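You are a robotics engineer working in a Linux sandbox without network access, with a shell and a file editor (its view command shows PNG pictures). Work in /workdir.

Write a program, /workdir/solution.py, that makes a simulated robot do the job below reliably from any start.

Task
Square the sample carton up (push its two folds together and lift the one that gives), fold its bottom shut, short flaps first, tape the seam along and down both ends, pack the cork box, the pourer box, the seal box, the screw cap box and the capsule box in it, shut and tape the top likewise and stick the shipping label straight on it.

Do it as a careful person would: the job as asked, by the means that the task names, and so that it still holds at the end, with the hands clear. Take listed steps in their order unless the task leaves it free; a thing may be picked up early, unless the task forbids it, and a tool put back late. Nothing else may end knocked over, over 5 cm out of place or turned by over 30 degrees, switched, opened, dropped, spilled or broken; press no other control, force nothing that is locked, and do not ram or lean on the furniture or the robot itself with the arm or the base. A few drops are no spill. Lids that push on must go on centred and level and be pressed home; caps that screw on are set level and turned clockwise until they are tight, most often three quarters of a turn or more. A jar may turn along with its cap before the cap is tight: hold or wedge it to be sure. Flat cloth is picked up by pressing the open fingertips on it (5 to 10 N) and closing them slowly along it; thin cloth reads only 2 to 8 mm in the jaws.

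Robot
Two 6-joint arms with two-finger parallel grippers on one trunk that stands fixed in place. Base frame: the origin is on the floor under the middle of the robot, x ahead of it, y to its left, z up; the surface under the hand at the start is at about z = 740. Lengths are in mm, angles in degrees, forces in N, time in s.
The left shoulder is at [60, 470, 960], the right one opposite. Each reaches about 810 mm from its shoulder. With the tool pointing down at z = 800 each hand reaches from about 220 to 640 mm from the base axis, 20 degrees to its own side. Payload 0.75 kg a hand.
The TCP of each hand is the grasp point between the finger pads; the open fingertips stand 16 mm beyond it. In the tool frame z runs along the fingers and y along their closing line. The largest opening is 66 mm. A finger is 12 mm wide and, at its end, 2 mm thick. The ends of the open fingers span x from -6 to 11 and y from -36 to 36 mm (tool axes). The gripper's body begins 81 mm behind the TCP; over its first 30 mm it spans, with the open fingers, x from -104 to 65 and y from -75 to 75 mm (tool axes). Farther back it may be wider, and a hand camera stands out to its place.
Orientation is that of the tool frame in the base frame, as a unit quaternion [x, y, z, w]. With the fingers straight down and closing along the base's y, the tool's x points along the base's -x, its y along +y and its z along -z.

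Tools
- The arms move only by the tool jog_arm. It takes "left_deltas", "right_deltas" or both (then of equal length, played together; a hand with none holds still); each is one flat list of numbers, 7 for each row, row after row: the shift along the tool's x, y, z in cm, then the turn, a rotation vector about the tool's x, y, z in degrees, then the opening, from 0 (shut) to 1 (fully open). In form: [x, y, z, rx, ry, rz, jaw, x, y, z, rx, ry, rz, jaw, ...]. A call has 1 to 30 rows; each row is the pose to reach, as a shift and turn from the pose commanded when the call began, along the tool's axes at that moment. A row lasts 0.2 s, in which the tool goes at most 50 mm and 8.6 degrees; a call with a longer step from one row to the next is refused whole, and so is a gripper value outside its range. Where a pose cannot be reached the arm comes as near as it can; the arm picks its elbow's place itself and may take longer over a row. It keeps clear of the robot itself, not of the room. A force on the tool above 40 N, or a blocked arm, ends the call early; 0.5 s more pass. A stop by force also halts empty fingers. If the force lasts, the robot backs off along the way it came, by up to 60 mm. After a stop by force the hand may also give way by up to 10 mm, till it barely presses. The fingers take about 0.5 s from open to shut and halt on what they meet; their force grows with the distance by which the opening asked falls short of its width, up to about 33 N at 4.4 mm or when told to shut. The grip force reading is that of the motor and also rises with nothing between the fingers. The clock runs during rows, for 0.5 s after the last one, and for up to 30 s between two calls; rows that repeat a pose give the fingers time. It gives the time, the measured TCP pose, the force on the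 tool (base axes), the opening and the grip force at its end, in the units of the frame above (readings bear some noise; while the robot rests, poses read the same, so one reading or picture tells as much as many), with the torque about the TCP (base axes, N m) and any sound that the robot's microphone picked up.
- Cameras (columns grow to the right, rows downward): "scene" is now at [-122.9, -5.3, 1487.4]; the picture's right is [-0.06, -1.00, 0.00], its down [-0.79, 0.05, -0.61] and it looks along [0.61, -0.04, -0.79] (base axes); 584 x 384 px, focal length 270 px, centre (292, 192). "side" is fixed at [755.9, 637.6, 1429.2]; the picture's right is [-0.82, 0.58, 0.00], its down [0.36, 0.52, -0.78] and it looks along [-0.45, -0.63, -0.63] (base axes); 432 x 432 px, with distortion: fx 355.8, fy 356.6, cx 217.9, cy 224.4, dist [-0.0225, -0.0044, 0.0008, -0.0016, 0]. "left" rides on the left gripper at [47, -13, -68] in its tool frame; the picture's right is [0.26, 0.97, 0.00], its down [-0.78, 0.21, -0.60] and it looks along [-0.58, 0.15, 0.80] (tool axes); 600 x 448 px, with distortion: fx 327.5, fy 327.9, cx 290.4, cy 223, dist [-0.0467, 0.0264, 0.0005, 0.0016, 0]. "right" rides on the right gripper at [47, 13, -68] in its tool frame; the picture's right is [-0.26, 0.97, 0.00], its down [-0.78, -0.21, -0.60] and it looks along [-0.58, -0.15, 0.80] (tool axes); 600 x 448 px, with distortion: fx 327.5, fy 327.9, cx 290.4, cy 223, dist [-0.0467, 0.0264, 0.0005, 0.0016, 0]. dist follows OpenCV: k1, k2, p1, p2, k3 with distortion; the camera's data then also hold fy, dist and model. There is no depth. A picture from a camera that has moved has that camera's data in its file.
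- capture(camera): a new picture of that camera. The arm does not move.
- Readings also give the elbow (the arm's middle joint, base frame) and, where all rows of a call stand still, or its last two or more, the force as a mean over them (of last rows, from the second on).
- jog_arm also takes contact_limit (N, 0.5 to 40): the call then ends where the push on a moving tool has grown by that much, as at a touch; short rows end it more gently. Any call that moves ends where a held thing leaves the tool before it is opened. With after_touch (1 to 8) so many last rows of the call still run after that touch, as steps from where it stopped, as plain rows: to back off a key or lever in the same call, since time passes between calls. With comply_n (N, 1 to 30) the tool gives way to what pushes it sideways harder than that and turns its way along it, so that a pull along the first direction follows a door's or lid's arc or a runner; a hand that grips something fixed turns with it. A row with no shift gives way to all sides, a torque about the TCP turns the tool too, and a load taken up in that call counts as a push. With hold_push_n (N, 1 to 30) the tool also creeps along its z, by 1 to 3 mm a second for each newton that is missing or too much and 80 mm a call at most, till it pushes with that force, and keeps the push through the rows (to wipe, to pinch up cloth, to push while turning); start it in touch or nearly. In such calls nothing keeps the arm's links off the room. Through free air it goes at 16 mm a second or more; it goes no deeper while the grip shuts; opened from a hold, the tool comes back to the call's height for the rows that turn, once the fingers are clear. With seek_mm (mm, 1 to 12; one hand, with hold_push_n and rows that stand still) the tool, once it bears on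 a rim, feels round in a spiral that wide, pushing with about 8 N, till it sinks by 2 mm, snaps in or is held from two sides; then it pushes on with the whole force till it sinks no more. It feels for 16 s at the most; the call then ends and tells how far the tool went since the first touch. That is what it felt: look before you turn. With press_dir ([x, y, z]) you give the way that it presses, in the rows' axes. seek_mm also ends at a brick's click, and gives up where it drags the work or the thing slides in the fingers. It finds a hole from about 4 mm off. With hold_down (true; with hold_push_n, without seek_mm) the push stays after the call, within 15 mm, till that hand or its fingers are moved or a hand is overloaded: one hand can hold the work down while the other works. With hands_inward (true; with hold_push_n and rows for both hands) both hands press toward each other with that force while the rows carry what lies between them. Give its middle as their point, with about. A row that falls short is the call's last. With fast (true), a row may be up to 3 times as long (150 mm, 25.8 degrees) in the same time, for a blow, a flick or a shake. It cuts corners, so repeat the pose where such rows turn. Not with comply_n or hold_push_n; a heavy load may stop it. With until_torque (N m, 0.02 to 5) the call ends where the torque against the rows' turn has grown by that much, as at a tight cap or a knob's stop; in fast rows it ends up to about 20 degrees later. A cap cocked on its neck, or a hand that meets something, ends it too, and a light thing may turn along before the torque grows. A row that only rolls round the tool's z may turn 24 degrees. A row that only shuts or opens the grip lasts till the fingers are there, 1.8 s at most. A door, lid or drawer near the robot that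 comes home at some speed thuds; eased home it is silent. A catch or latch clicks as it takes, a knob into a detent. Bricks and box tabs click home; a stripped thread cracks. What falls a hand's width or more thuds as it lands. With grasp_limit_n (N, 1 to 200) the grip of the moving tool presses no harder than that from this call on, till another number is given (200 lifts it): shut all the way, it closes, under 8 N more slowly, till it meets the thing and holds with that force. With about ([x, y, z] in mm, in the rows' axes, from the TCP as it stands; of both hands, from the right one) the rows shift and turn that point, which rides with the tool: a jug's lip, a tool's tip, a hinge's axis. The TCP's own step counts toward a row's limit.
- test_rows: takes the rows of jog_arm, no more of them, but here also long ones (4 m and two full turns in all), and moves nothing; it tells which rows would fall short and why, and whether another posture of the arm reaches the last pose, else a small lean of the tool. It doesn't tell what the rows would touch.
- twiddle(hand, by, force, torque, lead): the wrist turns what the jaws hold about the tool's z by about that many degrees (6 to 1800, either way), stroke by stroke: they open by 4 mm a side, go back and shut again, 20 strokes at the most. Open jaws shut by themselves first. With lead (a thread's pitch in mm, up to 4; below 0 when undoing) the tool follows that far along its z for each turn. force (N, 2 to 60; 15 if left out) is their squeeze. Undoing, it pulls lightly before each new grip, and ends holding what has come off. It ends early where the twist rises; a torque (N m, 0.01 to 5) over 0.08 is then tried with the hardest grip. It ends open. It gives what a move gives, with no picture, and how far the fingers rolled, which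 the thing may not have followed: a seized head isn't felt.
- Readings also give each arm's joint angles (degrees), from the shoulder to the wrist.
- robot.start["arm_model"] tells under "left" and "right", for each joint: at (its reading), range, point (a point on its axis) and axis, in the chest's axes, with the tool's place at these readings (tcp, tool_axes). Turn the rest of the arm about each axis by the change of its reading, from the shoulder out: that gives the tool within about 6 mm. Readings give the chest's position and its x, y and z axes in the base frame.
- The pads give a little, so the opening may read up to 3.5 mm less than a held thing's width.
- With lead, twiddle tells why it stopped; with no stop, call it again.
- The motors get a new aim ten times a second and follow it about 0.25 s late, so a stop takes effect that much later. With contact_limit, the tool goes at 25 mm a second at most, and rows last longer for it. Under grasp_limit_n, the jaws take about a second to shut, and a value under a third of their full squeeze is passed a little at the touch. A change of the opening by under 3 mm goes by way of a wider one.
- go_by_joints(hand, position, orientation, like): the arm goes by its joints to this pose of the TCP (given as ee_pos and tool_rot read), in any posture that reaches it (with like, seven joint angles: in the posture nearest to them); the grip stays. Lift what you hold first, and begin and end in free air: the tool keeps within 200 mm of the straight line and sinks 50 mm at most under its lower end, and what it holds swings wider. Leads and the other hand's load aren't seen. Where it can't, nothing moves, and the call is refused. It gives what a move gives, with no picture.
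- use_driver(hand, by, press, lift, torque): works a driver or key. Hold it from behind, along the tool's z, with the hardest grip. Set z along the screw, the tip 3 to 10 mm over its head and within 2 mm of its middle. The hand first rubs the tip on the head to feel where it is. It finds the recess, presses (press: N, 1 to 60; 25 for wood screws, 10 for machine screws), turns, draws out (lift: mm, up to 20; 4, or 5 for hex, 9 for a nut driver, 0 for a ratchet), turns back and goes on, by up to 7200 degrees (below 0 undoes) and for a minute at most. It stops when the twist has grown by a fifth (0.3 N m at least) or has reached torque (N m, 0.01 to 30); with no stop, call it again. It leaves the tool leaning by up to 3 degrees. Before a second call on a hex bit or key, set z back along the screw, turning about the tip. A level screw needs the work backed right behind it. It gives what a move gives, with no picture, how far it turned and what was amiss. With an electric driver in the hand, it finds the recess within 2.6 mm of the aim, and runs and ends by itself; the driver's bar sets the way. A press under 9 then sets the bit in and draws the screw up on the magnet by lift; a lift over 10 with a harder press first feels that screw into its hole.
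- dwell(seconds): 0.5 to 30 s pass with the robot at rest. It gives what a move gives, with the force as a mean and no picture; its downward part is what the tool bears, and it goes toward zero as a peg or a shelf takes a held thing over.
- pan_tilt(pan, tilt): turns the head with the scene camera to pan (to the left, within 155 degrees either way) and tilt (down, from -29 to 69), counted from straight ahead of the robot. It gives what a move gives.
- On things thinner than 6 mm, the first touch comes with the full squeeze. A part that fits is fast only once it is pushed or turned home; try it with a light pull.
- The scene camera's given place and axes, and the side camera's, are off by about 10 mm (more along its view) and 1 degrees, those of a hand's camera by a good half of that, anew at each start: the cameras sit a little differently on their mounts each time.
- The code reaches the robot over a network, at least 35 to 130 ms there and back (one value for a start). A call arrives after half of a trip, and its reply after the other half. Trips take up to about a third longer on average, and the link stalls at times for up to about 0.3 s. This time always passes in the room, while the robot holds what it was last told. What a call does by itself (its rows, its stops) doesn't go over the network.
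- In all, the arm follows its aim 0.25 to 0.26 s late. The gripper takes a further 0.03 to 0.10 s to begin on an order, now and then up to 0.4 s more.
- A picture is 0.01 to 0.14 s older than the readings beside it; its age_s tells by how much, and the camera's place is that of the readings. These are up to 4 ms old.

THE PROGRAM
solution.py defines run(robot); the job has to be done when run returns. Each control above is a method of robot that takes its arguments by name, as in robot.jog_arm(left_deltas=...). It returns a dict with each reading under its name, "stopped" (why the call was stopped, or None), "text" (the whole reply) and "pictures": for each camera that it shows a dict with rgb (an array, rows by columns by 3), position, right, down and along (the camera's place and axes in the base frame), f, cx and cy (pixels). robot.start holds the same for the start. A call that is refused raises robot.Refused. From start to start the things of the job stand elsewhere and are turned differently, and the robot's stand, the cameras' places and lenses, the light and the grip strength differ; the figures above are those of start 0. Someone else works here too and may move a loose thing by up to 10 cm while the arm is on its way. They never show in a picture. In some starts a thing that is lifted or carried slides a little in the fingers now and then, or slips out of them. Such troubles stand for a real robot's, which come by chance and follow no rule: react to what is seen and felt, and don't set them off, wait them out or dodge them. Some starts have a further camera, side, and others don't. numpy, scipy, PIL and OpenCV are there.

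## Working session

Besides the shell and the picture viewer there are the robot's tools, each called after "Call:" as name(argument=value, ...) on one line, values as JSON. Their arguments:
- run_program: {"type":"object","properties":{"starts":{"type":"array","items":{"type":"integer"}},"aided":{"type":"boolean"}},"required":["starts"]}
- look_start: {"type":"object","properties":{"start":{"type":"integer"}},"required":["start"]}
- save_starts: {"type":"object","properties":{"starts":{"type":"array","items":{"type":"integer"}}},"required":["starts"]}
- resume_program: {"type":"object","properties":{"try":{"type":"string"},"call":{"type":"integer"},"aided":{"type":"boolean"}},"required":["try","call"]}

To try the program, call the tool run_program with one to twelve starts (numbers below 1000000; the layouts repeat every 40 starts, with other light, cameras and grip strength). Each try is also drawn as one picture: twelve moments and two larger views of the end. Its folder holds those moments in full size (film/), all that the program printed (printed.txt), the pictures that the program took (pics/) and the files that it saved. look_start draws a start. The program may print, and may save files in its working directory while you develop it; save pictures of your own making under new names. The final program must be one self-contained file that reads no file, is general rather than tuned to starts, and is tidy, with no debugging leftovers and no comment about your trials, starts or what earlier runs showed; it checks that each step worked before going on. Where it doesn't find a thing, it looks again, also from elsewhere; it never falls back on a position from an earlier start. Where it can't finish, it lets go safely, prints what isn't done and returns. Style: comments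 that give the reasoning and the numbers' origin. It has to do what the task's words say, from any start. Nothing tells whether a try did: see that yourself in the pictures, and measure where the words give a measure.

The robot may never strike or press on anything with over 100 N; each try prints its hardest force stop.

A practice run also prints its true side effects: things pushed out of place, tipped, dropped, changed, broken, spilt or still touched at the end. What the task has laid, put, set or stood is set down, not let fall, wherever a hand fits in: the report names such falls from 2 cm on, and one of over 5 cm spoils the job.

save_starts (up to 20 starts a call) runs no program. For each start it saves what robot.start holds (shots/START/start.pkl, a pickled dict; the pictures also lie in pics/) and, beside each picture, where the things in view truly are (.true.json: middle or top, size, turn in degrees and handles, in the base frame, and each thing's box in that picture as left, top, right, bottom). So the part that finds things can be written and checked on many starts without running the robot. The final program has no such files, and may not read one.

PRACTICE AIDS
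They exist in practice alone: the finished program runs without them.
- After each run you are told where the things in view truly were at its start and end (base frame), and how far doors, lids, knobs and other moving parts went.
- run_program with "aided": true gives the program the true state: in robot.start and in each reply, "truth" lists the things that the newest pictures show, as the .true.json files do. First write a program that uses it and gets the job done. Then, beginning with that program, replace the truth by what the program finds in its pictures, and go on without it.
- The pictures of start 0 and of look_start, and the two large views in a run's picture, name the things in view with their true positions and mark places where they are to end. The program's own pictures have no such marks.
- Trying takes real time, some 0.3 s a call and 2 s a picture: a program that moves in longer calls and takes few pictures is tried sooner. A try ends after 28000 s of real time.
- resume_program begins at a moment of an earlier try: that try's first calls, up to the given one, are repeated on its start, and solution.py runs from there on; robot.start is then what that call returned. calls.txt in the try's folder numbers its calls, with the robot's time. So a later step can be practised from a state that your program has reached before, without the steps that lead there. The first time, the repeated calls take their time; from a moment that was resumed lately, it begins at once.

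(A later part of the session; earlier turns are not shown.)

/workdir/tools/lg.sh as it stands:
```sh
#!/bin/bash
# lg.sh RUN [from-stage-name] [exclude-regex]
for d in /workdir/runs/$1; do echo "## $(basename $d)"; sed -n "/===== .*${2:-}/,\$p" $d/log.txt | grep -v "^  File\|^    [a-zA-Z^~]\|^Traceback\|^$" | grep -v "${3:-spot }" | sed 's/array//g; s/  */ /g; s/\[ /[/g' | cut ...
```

```bash
cd /workdir; cat > tools/sum.sh <<'E'
#!/bin/bash
# sum.sh RUNPREFIX: troubles etc. per start
for d in /workdir/runs/$1_start*; do echo "## $(basename $d) $(grep -c heights $d/log.txt) cracks, $(grep -c 'watch held' $d/log.txt) nudges"; awk '/=====/{st=$3$4} /trouble|stopped in|Stuck:|Error| label \[|heard:.*thud/{print st, $0}' $d/log.txt | sed 's/array//g; s/  */ /g; s/\[ /[/g; s/ None$//; s/(the readings.*//' | cut -c1-${W:-130}; done
E
chmod +x tools/sum.sh; tools/sum.sh 087; W=150 tools/lg.sh 087_start66 close_bottom | grep -v true | sed -n 8,34p
```

```text
## 087_start41 1 cracks, 0 nudges
0survey 58 v23 spot label [589. 129. 6.] 98.2
3close_bottom 282 v121 trouble the flaps do not fold
3close_bottom 287 v122 spot label [587. 131. 6.] 100.0
3close_bottom 351 v153 spot label [585. 132. 6.] 78.6
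5turn_over 443 v197 spot label [585. 132. 6.]
5turn_over 461 v208 spot label [585. 132. 6.]
7close_top 583 v256 spot label [585. 133. 6.] 50.0
8seal 786 v355 trouble the tape does not take on the left end
8seal 791 v356 spot label [587. 131. 6.] 100.0
9label 871 v393 spot label [587. 130. 6.] 35.7
9label 874 v395 spot label [586. 131. 6.] 71.9
9label 903 v403 label [3.8 39.7 -0.4] 97.4
## 087_start42 2 cracks, 0 nudges
0survey 57 v23 spot label [660. 113. 1.] 88.0
2square 134 REPLY stopped in row 3 (left hand): the force on the tool passed its limit at 40 N 
2square 134 v44 trouble the folds does not give
2square 139 v45 spot label [655. 116. 1.] 100.0
3close_bottom 268 v102 spot label [653. 118. 1.] 71.4
5turn_over 361 v146 spot label [653. 118. 1.]
5turn_over 380 v157 spot label [653. 118. 1.]
6fill 476 v195 trouble the screw cap box does not show in the carton
6fill 481 v196 spot label [654. 117. 0.] 100.0
7close_top 521 v211 spot label [653. 117. 0.] 28.6
9label 666 v281 spot label [654. 117. 0.]
9label 673 v283 spot label [663. 120. 2.] 52.9
9label 709 v291 label [-9.8 37.9 -1. ] 96.5
## 087_start56 2 cracks, 0 nudges
0survey 58 v23 spot label [595. 57. -2.] 95.0
2square 184 REPLY stopped in row 3 (left hand): the force on the tool passed its limit at 40 N 
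2square 184 v64 trouble the folds does not give
2square 189 v65 spot label [594. 57. -2.] 100.0
3close_bottom 308 v116 spot label [558. 126. -87.] 73.3
3close_bottom 308 v116 trouble there is no way to draw the capsule box nearer
3close_bottom 313 v117 spot label [594. 57. -2.] 100.0
4seal 411 v162 trouble the tape does not take on the right end
4seal 417 v163 spot label [594. 57. -2.] 100.0
5turn_over 494 v197 spot label [594. 57. -2.] 100.0
5turn_over 515 v208 spot label [594. 57. -3.] 28.6
6fill 616 v246 trouble the screw cap box does not show in the carton
6fill 621 v247 spot label [596. 57. -2.] 92.9
7close_top 643 v256 spot label [596. 57. -2.]
9label 790 v326 spot label [562. 84. -76.] 21.4
9label 795 v328 spot label [590. 55. -2.] 96.1
9label 827 v336 label [1.7 44.4 -0.7] 85.8
## 087_start58 0 cracks, 0 nudges
0survey 59 v23 spot label [546. -20. -10.] 100.0
2square 115 v41 trouble there is no way to drag the carton
2square 120 v42 spot label [546. -20. -10.] 100.0
2square 120 v42 trouble there is no way to drag the carton
2square 125 v43 spot label [546. -20. -10.] 100.0
2square 125 v43 trouble there is no way to drag the carton
2square 130 v44 spot label [546. -20. -10.] 100.0
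2square 130 v44 trouble there is no way to drag the carton
2square 135 v45 spot label [546. -20. -10.] 100.0
2square arms.Stuck: there is no way to drag the carton
## 087_start60 1 cracks, 0 nudges
0survey 58 v23 spot label [552. 213. 0.] 99.4
3close_bottom 213 v90 spot label [548. 215. 1.] 100.0
5turn_over 307 v134 spot label [515. 233. -77.] 21.4
5turn_over 326 v145 spot label [548. 215. 1.]
6fill 364 v162 trouble the cork box does not show in the carton
6fill 369 v163 spot label [548. 215. 1.] 100.0
7close_top 449 v193 spot label [548. 215. 1.] 100.0
9label 599 v263 spot label [548. 215. 1.]
9label 604 v265 spot label [536. 214. -0.] 52.5
9label 607 v267 spot label [537. 214. -0.] 52.5
9label 643 v275 label [0. 43. 0.]
9label 645 v276 spot label [547. 215. 1.] 100.0
9label 646 v277 spot label [548. 215. 1.] 100.0
9label 651 v279 spot label [549. 212. 2.] 82.9
9label 687 v287 label [-1.3 48.4 -1.2] 99.2
## 087_start66 1 cracks, 0 nudges
0survey 58 v23 spot label [568. 119. 9.] 90.8
3close_bottom 228 v91 trouble the flaps jam
3close_bottom 247 REPLY stopped in row 3 (right hand): the held thing left the tool; the commanded pose is now the measured one []
3close_bottom 247 v99 trouble a long flap does not give
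3close_bottom 263 REPLY stopped in row 7 (right hand): the force on the tool passed its limit at 42 N 
3close_bottom 263 v106 trouble a long flap does not give
3close_bottom 283 REPLY stopped in row 3 (right hand): the held thing left the tool; the commanded pose is now the measured one []
3close_bottom 283 v114 trouble a long flap does not give
3close_bottom 288 v117 trouble the flaps do not fold
3close_bottom 293 v118 spot label [568. 119. 9.] 100.0
3close_bottom 310 REPLY stopped in row 5 (right hand): the held thing left the tool; the commanded pose is now the measured one ["
3close_bottom 310 v124 trouble a long flap does not give
3close_bottom 331 v133 trouble the left hand cannot reach [399. 96. 937.]
3close_bottom arms.Stuck: the carton is not standing as it should
## 087_start70 1 cracks, 0 nudges
0survey 58 v23 spot label [510. 58. -0.] 96.9
2square 127 REPLY stopped in row 17 (left hand): the arm was blocked (arm near the robot's body); the commanded pose is now the me
2square 127 v47 trouble the left arm met something on its way: stopped in row 17 (left hand): the arm was blocked (arm near the ro
2square 132 v48 spot label [511. 58. -0.] 100.0
3close_bottom 260 v105 spot label [509. 59. 0.] 100.0
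5turn_over 355 v149 spot label [510. 58. -0.] 96.8
5turn_over 375 v160 spot label [510. 58. -0.]
5turn_over 395 v171 spot label [514. 57. -1.] 100.0
6fill 424 v183 trouble the cork box is not in the jaws
6fill 429 v184 spot label [514. 59. -0.] 57.1
6fill 437 v186 trouble the cork box is not in the jaws
6fill 442 v187 spot label [514. 59. -1.] 57.1
6fill 450 v189 trouble the cork box is not in the jaws
6fill 455 v190 spot label [514. 60. -1.] 57.1
6fill 463 v192 trouble the cork box is not in the jaws
6fill 468 v193 spot label [514. 60. -1.] 57.1
6fill 476 v195 trouble the cork box is not in the jaws
6fill 481 v196 spot label [514. 60. -1.] 57.1
6fill arms.Stuck: the cork box is not in the jaws
## 087_start73 1 cracks, 0 nudges
0survey 59 v23 spot label [649. 118. 1.] 96.2
3close_bottom 235 v96 spot label [648. 119. 1.] 78.6
5turn_over 331 v140 spot label [648. 119. 1.]
5turn_over 352 v151 spot label [648. 119. 1.]
7close_top 473 v197 spot label [648. 119. 1.] 21.4
9label 621 v267 spot label [648. 119. 1.]
9label 625 v269 spot label [641. 117. 1.] 45.3
9label 628 v271 spot label [650. 117. 1.] 97.9
9label 633 v273 spot label [641. 117. 3.] 37.8
9label 636 v275 spot label [649. 118. 1.] 97.8
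9label 641 v277 spot label [642. 117. 1.] 41.7
9label 644 v279 spot label [649. 117. 1.] 95.3
9label 647 v281 spot label [642. 117. 4.] 39.1
9label 650 v283 spot label [649. 117. 1.] 97.4
9label 654 v285 spot label [642. 117. 4.] 40.9
9label 657 v287 spot label [652. 118. 1.] 95.9
9label 657 v287 trouble things keep moving away
9label 663 v288 spot label [651. 118. 1.] 100.0
9label 667 v290 spot label [640. 117. 1.] 43.5
9label 670 v292 spot label [650. 119. 1.] 100.0
9label 673 v294 spot label [646. 117. 1.] 64.2
9label 704 v302 label [5.1 42.3 -1.3] 100.0
202 v81 carton [365.3 -136. -85.8 0.7 49.7 50.6 -0.5 -1.8] 83.5
211 v84 carton [366.2 -135.2 -85.8 2.9 52. 50.7 -0.1 1.2] 84.6
213 watch down lF[-2,4,-2][2,-2,-1] rF[0,-1,-4][-1,3,0] c[371, -137, 876] yaw -85.0 tilt 0.1 th 87.7 [90, 87, -1, 0]
217 watch settled lF[0,1,-3][0,0,-2] rF[1,-1,-4][-3,2,-1] c[370, -137, 876] yaw -84.9 tilt 0.0 th 87.7 [94, 88, -1, 0]
219 watch clamped lF[1,-3,-5][0,3,-2] rF[0,1,-4][1,-3,-2] c[372, -138, 876] yaw -84.8 tilt 0.1 th 87.8 [86, 84, 1, 1]
221 watch turned lF[1,-3,-5][0,3,1] rF[5,3,-6][-3,-1,0] c[370, -136, 876] yaw -85.1 tilt 0.1 th 89.2 [93, 89, 50, 50]
224 watch opened lF[1,-3,-6][-2,1,2] rF[-1,1,1][2,-3,-2] c[366, -140, 878] yaw -85.6 tilt 0.8 th 89.0 [88, 87, 52, 30]
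226 watch 50 lF[3,-1,-6][-11,-2,2] rF[-2,2,-5][5,-2,9] c[356, -145, 878] yaw -86.8 tilt 0.7 th 88.8 [88, 86, 52, 24]
228 watch 90 lF[7,0,-5][-25,-4,-1] rF[-6,4,-9][19,-16,-4] c[337, -151, 875] yaw -89.7 tilt 0.6 th 89.2 [88, 87, 51, 26]
228 v91 trouble the flaps jam None
233 v94 carton [308.2 -111.3 -123.1 1.3 87. 87. 26.4 48. ] 57.3
233 v94 carton [305.8 -114.9 -122.9 -0.5 52. 52. 3.2 -26. ] 53.9
233 v94 carton [308.2 -111.5 -123.2 1.4 87. 87. 26.5 23.4] 83.1
233 v94 carton [307.5 -112.6 -123.2 0.8 60.1 60. 23.9 23.4] 90.0
233 v94 carton [307.7 -112.2 -123.1 0.8 87. 87. 24.3 48. ] 60.8
240 v97 carton [306.4 -113.7 -122.7 -0.7 59.8 61.5 26.7 23. ] 82.4
242 watch down lF[-1,3,-1][-1,-2,-6] rF[1,4,-4][-1,-5,-4] c[314, -112, 876] yaw -121.3 tilt 0.1 th 89.7 [98, 95, 26, 22]
246 watch settled lF[0,0,-3][0,1,-2] rF[1,0,-4][-2,-1,-2] c[314, -112, 876] yaw -121.4 tilt 0.1 th 89.4 [92, 92, 26, 22]
247 REPLY stopped in row 3 (right hand): the held thing left the tool; the commanded pose is now the measured one []
247 v99 trouble a long flap does not give None
252 v102 carton [303.7 -108.8 -121.5 -1.2 59.7 60. 20.4 15.4] 90.7
252 v102 carton [303.8 -108.6 -121.5 -1.6 53.9 52. 2.1 14.1] 84.1
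252 v102 carton [303.8 -108.4 -121.5 -1.2 87. 87. 47.4 16.1] 83.0
252 v102 carton [303.8 -108.5 -121.5 -1.3 87. 87. 20.5 16.2] 92.0
252 v102 carton [303.8 -108.4 -121.4 -1.3 87. 87. 47.4 15.3] 83.2
260 v105 carton [304.6 -106.8 -121.9 -1.2 80.8 87. 24.5 48. ] 54.9
262 watch 50 lF[-1,2,1][0,-2,-1] rF[-1,1,-1][-2,-1,-4] c[338, -120, 876] yaw -119.5 tilt 0.1 th 89.9 [82, 82, 18, 18]
```

```bash
cd /workdir; cat > tools/fl.py <<'E'
import sys,glob,re
for d in sorted(glob.glob(f'/workdir/runs/{sys.argv[1]}_start*')):
    out='';st=''
    for l in open(d+'/log.txt'):
        if '=====' in l: st=l.split()[3]
        m=re.search(r'watch (settled|turned|opened|50|90) lF(\S+) rF(\S+) (?:.*yaw (\S+).* th (\S+) (\[.*?\]))?',l)
        if m:
            if m[1]=='settled': out+=f'\n{d[-7:]} {st[6:9]} y{m[4]}'; k=0
            k+=1
            if k<=5 and k!=2: out+=f" |{m[1][:3]} {m[5]} {(m[6] or '').replace(' ','')}"+(f" L{m[2][m[2].index(']')+1:]} R{m[3][m[3].index(']')+1:]}" if k==4 else '')
        if 'trouble' in l and 'close' in st: out+=' !'+l.split('trouble')[1][:16]
    print(out,end='')
print()
E
python tools/fl.py '08[67]' | cut -c1-215; W=140 tools/lg.sh 087_start41 close_bottom | grep -v " carton \[" | sed -n 6,30p
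```

```text
_start0 bot y-87.9 |set 87.7 [96,92,0,0] |ope 89.2 [92,87,50,22] |50 89.4 [92,87,51,45] L[3,-1,0] R[5,-6,1] |90 89.5 [91,90,51,90]
_start0 top y-49.5 |set 89.9 [100,93,1,0] |ope 89.9 [89,87,22,51] |50 89.9 [89,87,48,51] L[3,3,1] R[-3,2,-1] |90 89.9 [90,90,90,51]
start13 bot y-89.9 |set 88.8 [104,93,0,0] |ope 88.9 [88,87,51,23] |50 89.3 [88,87,51,39] L[0,-1,3] R[10,-6,1] |90 89.4 [90,90,51,90]
start13 top y-45.0 |set 89.3 [100,90,0,1] |ope 89.3 [88,87,30,51] |50 89.3 [88,88,45,50] L[3,0,4] R[2,-2,-2] |90 89.3 [90,90,90,50]
_start2 bot y-91.0 |set 88.7 [98,95,0,0] |ope 90.1 [87,87,49,23] |50 90.1 [87,87,49,41] L[6,3,2] R[6,-4,9] |90 89.8 [90,90,50,90]
start24 bot y-88.6 |set 87.7 [99,90,0,0] |ope 88.5 [88,88,52,30] |50 88.6 [88,88,52,40] L[-5,-3,2] R[5,-5,-4] |90 88.5 [90,90,52,90]
start24 top y-47.6 |set 88.8 [100,93,0,0] |ope 88.8 [92,86,22,49] |50 89.0 [91,88,50,50] L[-4,-2,1] R[-3,-2,-1] |90 89.0 [91,90,90,50]
_start5 bot y-89.6 |set 89.8 [102,91,0,0] |ope 88.7 [90,86,46,20] |50 89.6 [88,87,48,41] L[1,2,2] R[9,-8,-3] |90 89.8 [90,90,48,90]
_start5 top y-46.6 |set 89.8 [98,91,1,0] |ope 89.8 [92,87,19,48] |50 89.8 [91,87,48,49] L[0,-1,1] R[1,-1,1] |90 89.8 [91,90,90,49]
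_start7 bot y-87.5 |set 89.0 [110,91,0,0] |ope 88.7 [91,86,50,21] |50 89.3 [91,87,50,40] L[6,1,2] R[5,-4,9] |90 89.4 [91,90,50,90]
_start7 top y-54.1 |set 89.7 [100,96,1,-1] |ope 89.7 [89,87,32,53] |50 89.7 [89,87,48,53] L[1,-3,3] R[-1,-2,0] |90 89.7 [90,90,90,53]
start41 bot y-85.8 |set 87.8 [93,92,0,0] |ope 89.0 [88,87,51,31] |50 89.2 [88,87,51,23] L[-3,-2,-1] R[12,-8,4] |90 89.8 [90,90,51,90] ! the flaps do no
start41 top y-47.7 |set 89.8 [100,94,1,-1] |ope 89.8 [89,87,31,51] |50 89.8 [89,88,51,51] L[2,-1,2] R[-2,-2,-3] |90 89.8 [90,90,90,51]
start42 bot y-88.6 |set 88.1 [95,96,0,0] |ope 89.1 [88,86,50,23] |50 89.5 [88,87,50,45] L[4,0,1] R[6,-6,2] |90 89.6 [90,90,50,90]
start42 top y-49.1 |set 89.6 [93,96,0,1] |ope 89.6 [93,87,21,50] |50 89.6 [93,87,48,50] L[1,0,-1] R[0,-2,0] |90 89.6 [93,90,90,50]
start56 bot y-87.1 |set 89.0 [88,89,0,0] |ope 90.3 [88,88,49,22] |50 90.3 [88,88,50,42] L[0,-2,1] R[4,-4,1] |90 90.3 [90,90,50,90] ! there is no way
start56 top y-50.9 |set 89.7 [99,92,1,0] |ope 90.2 [89,88,21,49] |50 90.2 [88,88,45,50] L[-1,0,1] R[0,-1,4] |90 90.2 [90,90,90,50]
start60 bot y-86.2 |set 87.8 [94,96,0,0] |ope 88.8 [88,86,49,22] |50 89.4 [88,87,50,37] L[-3,2,0] R[6,-3,1] |90 89.3 [90,90,50,90]
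start60 top y-50.6 |set 89.8 [93,90,1,0] |ope 89.9 [89,87,21,51] |50 89.9 [89,87,46,51] L[2,3,0] R[-1,0,0] |90 89.9 [90,90,90,51]
start66 bot y-84.9 |set 87.7 [94,88,-1,0] |ope 89.0 [88,87,52,30] |50 88.8 [88,86,52,24] L[-11,-2,2] R[5,-2,9] |90 89.2 [88,87,51,26] ! the flaps jam N
start66 bot y-121.4 |set 89.4 [92,92,26,22] ! a long flap doe ! a long flap doe
start66 bot y-120.5 |set 89.9 [95,86,22,20] ! a long flap doe ! the flaps do no
start66 bot y-120.2 |set 90.0 [98,91,22,18] ! a long flap doe
start66 bot y-129.7 |set 90.0 [91,92,13,18] ! the left hand c
start70 bot y-87.4 |set 87.7 [88,89,0,-1] |ope 88.9 [88,87,52,31] |50 87.7 [89,89,52,36] L[-10,-4,3] R[4,-3,3] |90 87.7 [90,90,52,90]
start73 bot y-89.8 |set 90.5 [105,96,0,0] |ope 88.8 [92,86,49,22] |50 89.4 [91,87,50,40] L[5,3,2] R[7,-4,11] |90 89.4 [91,90,50,90]
start73 top y-52.2 |set 90.0 [100,95,1,1] |ope 90.0 [89,88,31,52] |50 90.0 [89,88,50,52] L[3,-3,2] R[-1,-1,0] |90 90.0 [90,90,90,52]
179 watch tuck lF[1,-1,-5][-1,-2,7] rF[1,1,-6][2,1,6] c[355, -131, 876] yaw -86.4 tilt 0.1 th 88.5 [91, 93, 0, 0]
181 watch tuck lF[1,-2,-3][-1,-1,9] rF[2,2,-3][-1,0,5] c[355, -130, 876] yaw -85.8 tilt 0.0 th 88.4 [45, 46, 0, 0]
184 true c[355, -130, 876] yaw -85.8 tilt 0.0 th 88.4 [45, 46, 0, 0]
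193 true c[355, -130, 876] yaw -85.8 tilt 0.1 th 88.4 [45, 46, 0, 0]
195 watch down lF[-1,3,-4][2,-2,2] rF[1,-1,-4][-3,3,-1] c[355, -131, 876] yaw -86.0 tilt 0.1 th 89.2 [85, 90, 0, 0]
199 watch settled lF[0,2,-3][0,-1,-1] rF[0,-1,-3][-2,2,-2] c[355, -131, 876] yaw -85.8 tilt 0.0 th 87.8 [93, 92, 0, 0]
201 watch clamped lF[0,-1,-4][0,1,-2] rF[0,0,-4][0,-1,-1] c[356, -130, 876] yaw -85.9 tilt 0.1 th 88.9 [86, 85, 0, 0]
203 watch turned lF[-1,0,-4][6,1,1] rF[0,0,-5][0,0,2] c[359, -130, 876] yaw -86.5 tilt 0.1 th 90.2 [93, 89, 48, 49]
206 watch opened lF[0,1,-6][-1,-2,4] rF[-3,0,1][6,-3,1] c[353, -135, 879] yaw -85.8 tilt 1.1 th 89.0 [88, 87, 51, 31]
208 watch 50 lF[0,2,-4][-3,-2,-1] rF[-4,3,-3][12,-8,4] c[344, -141, 874] yaw -90.3 tilt 1.5 th 89.2 [88, 87, 51, 23]
209 force {'right': [4.7, -1.9, 28.2]}
210 watch 90 lF[1,2,-4][-4,-2,-1] rF[-1,2,-10][5,-6,-1] c[343, -140, 874] yaw -90.5 tilt 1.4 th 89.8 [90, 90, 51, 90]
211 force {'right': [3.3, -2.9, 28.1]}
212 watch opened lF[1,-1,-1][-2,0,1] rF[-1,2,-10][5,-6,-1] c[343, -140, 874] yaw -90.5 tilt 1.5 th 89.4 [90, 90, 26, 90]
213 force {'right': [3.4, -3.4, 27.8]}
214 watch 50 lF[2,0,-2][-3,-1,0] rF[-1,2,-10][6,-6,-1] c[343, -139, 874] yaw -90.5 tilt 1.5 th 89.4 [90, 90, 50, 90]
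216 watch 90 lF[1,1,-9][-6,-2,-2] rF[-1,2,-10][6,-6,-2] c[343, -139, 874] yaw -90.5 tilt 1.5 th 89.3 [90, 90, 89, 90]
221 true c[344, -139, 874] yaw -90.5 tilt 1.4 th 89.5 [88, 88, 49, 52]
221 true c[344, -139, 874] yaw -90.5 tilt 1.4 th 89.5 [88, 88, 49, 52]
221 true c[344, -139, 874] yaw -90.5 tilt 1.4 th 89.5 [88, 88, 49, 52]
221 true c[344, -139, 874] yaw -90.5 tilt 1.4 th 89.5 [88, 88, 49, 52]
221 true c[344, -139, 874] yaw -90.5 tilt 1.4 th 89.5 [88, 88, 49, 52]
229 true c[344, -139, 874] yaw -90.5 tilt 1.4 th 89.5 [88, 88, 49, 52]
231 watch 50 lF[1,-1,0][-1,1,-2] rF[-1,0,-1][0,-1,-3] c[342, -141, 874] yaw -90.3 tilt 1.5 th 89.5 [88, 89, 49, 66]
232 force {'right': [3.3, -0.8, 27.9]}
```

```bash
cd /workdir; for k in 41 42 56 60 66 70 73; do echo "# $k"; grep -h "force 20\|force 8\|watch squeezed\|stopped in\|[0-9] force {" <(sed -n '/heights/,/watch lifted/p' runs/087_start$k/log.txt) | sed 's/array//g; s/  */ /g; s/\[ /[/g; s/(the readings.*//; s/c\[.*//' | cut -c1-130; done; W=150 tools/lg.sh 087_start58 square | sed -n 2,16p | grep -v watch;  W=190 tools/lg.sh 087_start70 square  | grep -i "cork\|REPLY" | head -12
```

```text
# 41
123 v44 force 8 {'left': ([-120.6, -8.2, 4. ]), 'right': ([289.2, -35.6, 10.5])} 410.8
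125 v44 force 20 {'left': ([-122. , -3.2, 4.2]), 'right': ([287.1, -33.1, 12.9])} 410.3
126 watch squeezed lF[-7,-18,-6][7,1,0] rF[3,18,-2][2,2,3] 
# 42
133 v44 force 8 {'left': ([-120.2, -34.7, 3.5]), 'right': ([289.8, -33.4, 13.2])} 410.1
134 REPLY stopped in row 3 (left hand): the force on the tool passed its limit at 40 N 
173 v54 force 8 {'left': ([-117.3, -37.5, 3. ]), 'right': ([293.3, -7. , 12.6])} 411.9
175 v54 force 20 {'left': ([-115.4, -36.8, 2.8]), 'right': ([295.3, -7.7, 15. ])} 411.9
176 watch squeezed lF[-1,-16,-6][-2,-5,0] rF[1,23,-4][2,-5,5] 
# 56
182 v64 force 8 {'left': ([-118.8, -33.6, 2.8]), 'right': ([289.5, -11.8, 9.4])} 408.9
184 REPLY stopped in row 3 (left hand): the force on the tool passed its limit at 40 N 
209 v68 force 8 {'left': ([-119.5, -34.7, 2.8]), 'right': ([288.6, -10.1, 9.4])} 408.9
211 v68 force 20 {'left': ([-115.2, -31.1, 3.2]), 'right': ([292.6, -13.4, 11.5])} 408.2
212 watch squeezed lF[-2,-13,-4][4,-4,0] rF[1,22,-4][-3,-3,3] 
# 60
115 v42 force 8 {'left': ([-121.1, -10.5, 2.3]), 'right': ([287.6, -36.9, 10.6])} 409.7
117 v42 force 20 {'left': ([-120.8, -9.1, 2.3]), 'right': ([287.3, -37.1, 12.7])} 409.2
118 watch squeezed lF[0,-20,-8][1,1,0] rF[2,20,-4][-2,3,3] 
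# 66
142 v50 force 8 {'left': ([-121.3, -11.9, 3.5]), 'right': ([287.1, -36.8, 10.3])} 409.2
144 v50 force 20 {'left': ([-120.5, -7.7, 3.6]), 'right': ([286.1, -41.9, 12.2])} 408.2
145 watch squeezed lF[-1,-20,-8][2,1,0] rF[4,20,-7][-7,4,2] 
# 70
164 v57 force 8 {'left': ([-120. , -10.2, 4.3]), 'right': ([287.9, -34.6, 10.4])} 408.7
166 v57 force 20 {'left': ([-121.2, -2.7, 4.5]), 'right': ([285.4, -41.6, 11.6])} 408.5
167 watch squeezed lF[-2,-19,-7][7,1,0] rF[4,20,-7][-7,4,2] 
# 73
140 v48 force 8 {'left': ([-121.6, -36.5, 4.5]), 'right': ([289.5, -34.7, 12.7])} 411.2
142 v48 force 20 {'left': ([-120.2, -33.9, 4.9]), 'right': ([290.1, -34.9, 14.3])} 410.4
143 watch squeezed lF[0,-20,-8][1,0,0] rF[1,21,-4][0,0,4] 
59 ===== 2 square t 142.0 cpu 12
59 v23 square the carton [340. -160. -80.] 10.2
59 v23 pick screw cap Grip(end=0, tilt=0, lean=0, slack=17) 12.0
68 v25 set the screw cap box aside ((500, 300, 0), Grip(end=0, tilt=0, lean=0, slack=8)) 12.0
76 v29 pick seal Grip(end=1, tilt=15, lean=0, slack=17) 8.2
85 v31 set the seal box aside ((240, 240, 270), Grip(end=0, tilt=15, lean=0, slack=8)) 8.2
90 REPLY None ["left hand out of reach, approached as far as the arm can: row 3 (row 3: the arm would meet the robot's body; short by 5.0 mm and 0.0 d
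95 v35 pick cork Grip(end=1, tilt=15, lean=0, slack=17) 12.2
103 v37 set the cork box aside ((580, 220, 30), Grip(end=0, tilt=15, lean=0, slack=8)) 11.6
126 v47 pick cork Grip(end=0, tilt=0, lean=12, slack=20) 1.0
127 REPLY stopped in row 17 (left hand): the arm was blocked (arm near the robot's body); the commanded pose is now the measured one ["left hand out of reach, approached as far as the arm ca
306 REPLY None ['heard: rip']
308 REPLY None ['heard: rip']
313 REPLY None ['heard: rip']
316 REPLY None ['heard: rip']
319 REPLY None ['heard: rip, rip']
325 REPLY None ['heard: rip']
327 REPLY None ['heard: rip, rip']
331 REPLY None ['heard: rip']
335 REPLY None ['heard: snap']
416 v181 pick cork Grip(end=0, tilt=21, lean=0, slack=17) -7.4
```

```bash
cd /workdir && wc -l src/*.py
```

```text
   152 src/arms.py
    97 src/body.py
   115 src/carry.py
   143 src/flaps.py
   168 src/handle.py
   215 src/job.py
   119 src/kin.py
    63 src/label.py
   236 src/look.py
   221 src/pack.py
   135 src/plan.py
    56 src/shapes.py
   210 src/sight.py
   203 src/square.py
  2133 total
```

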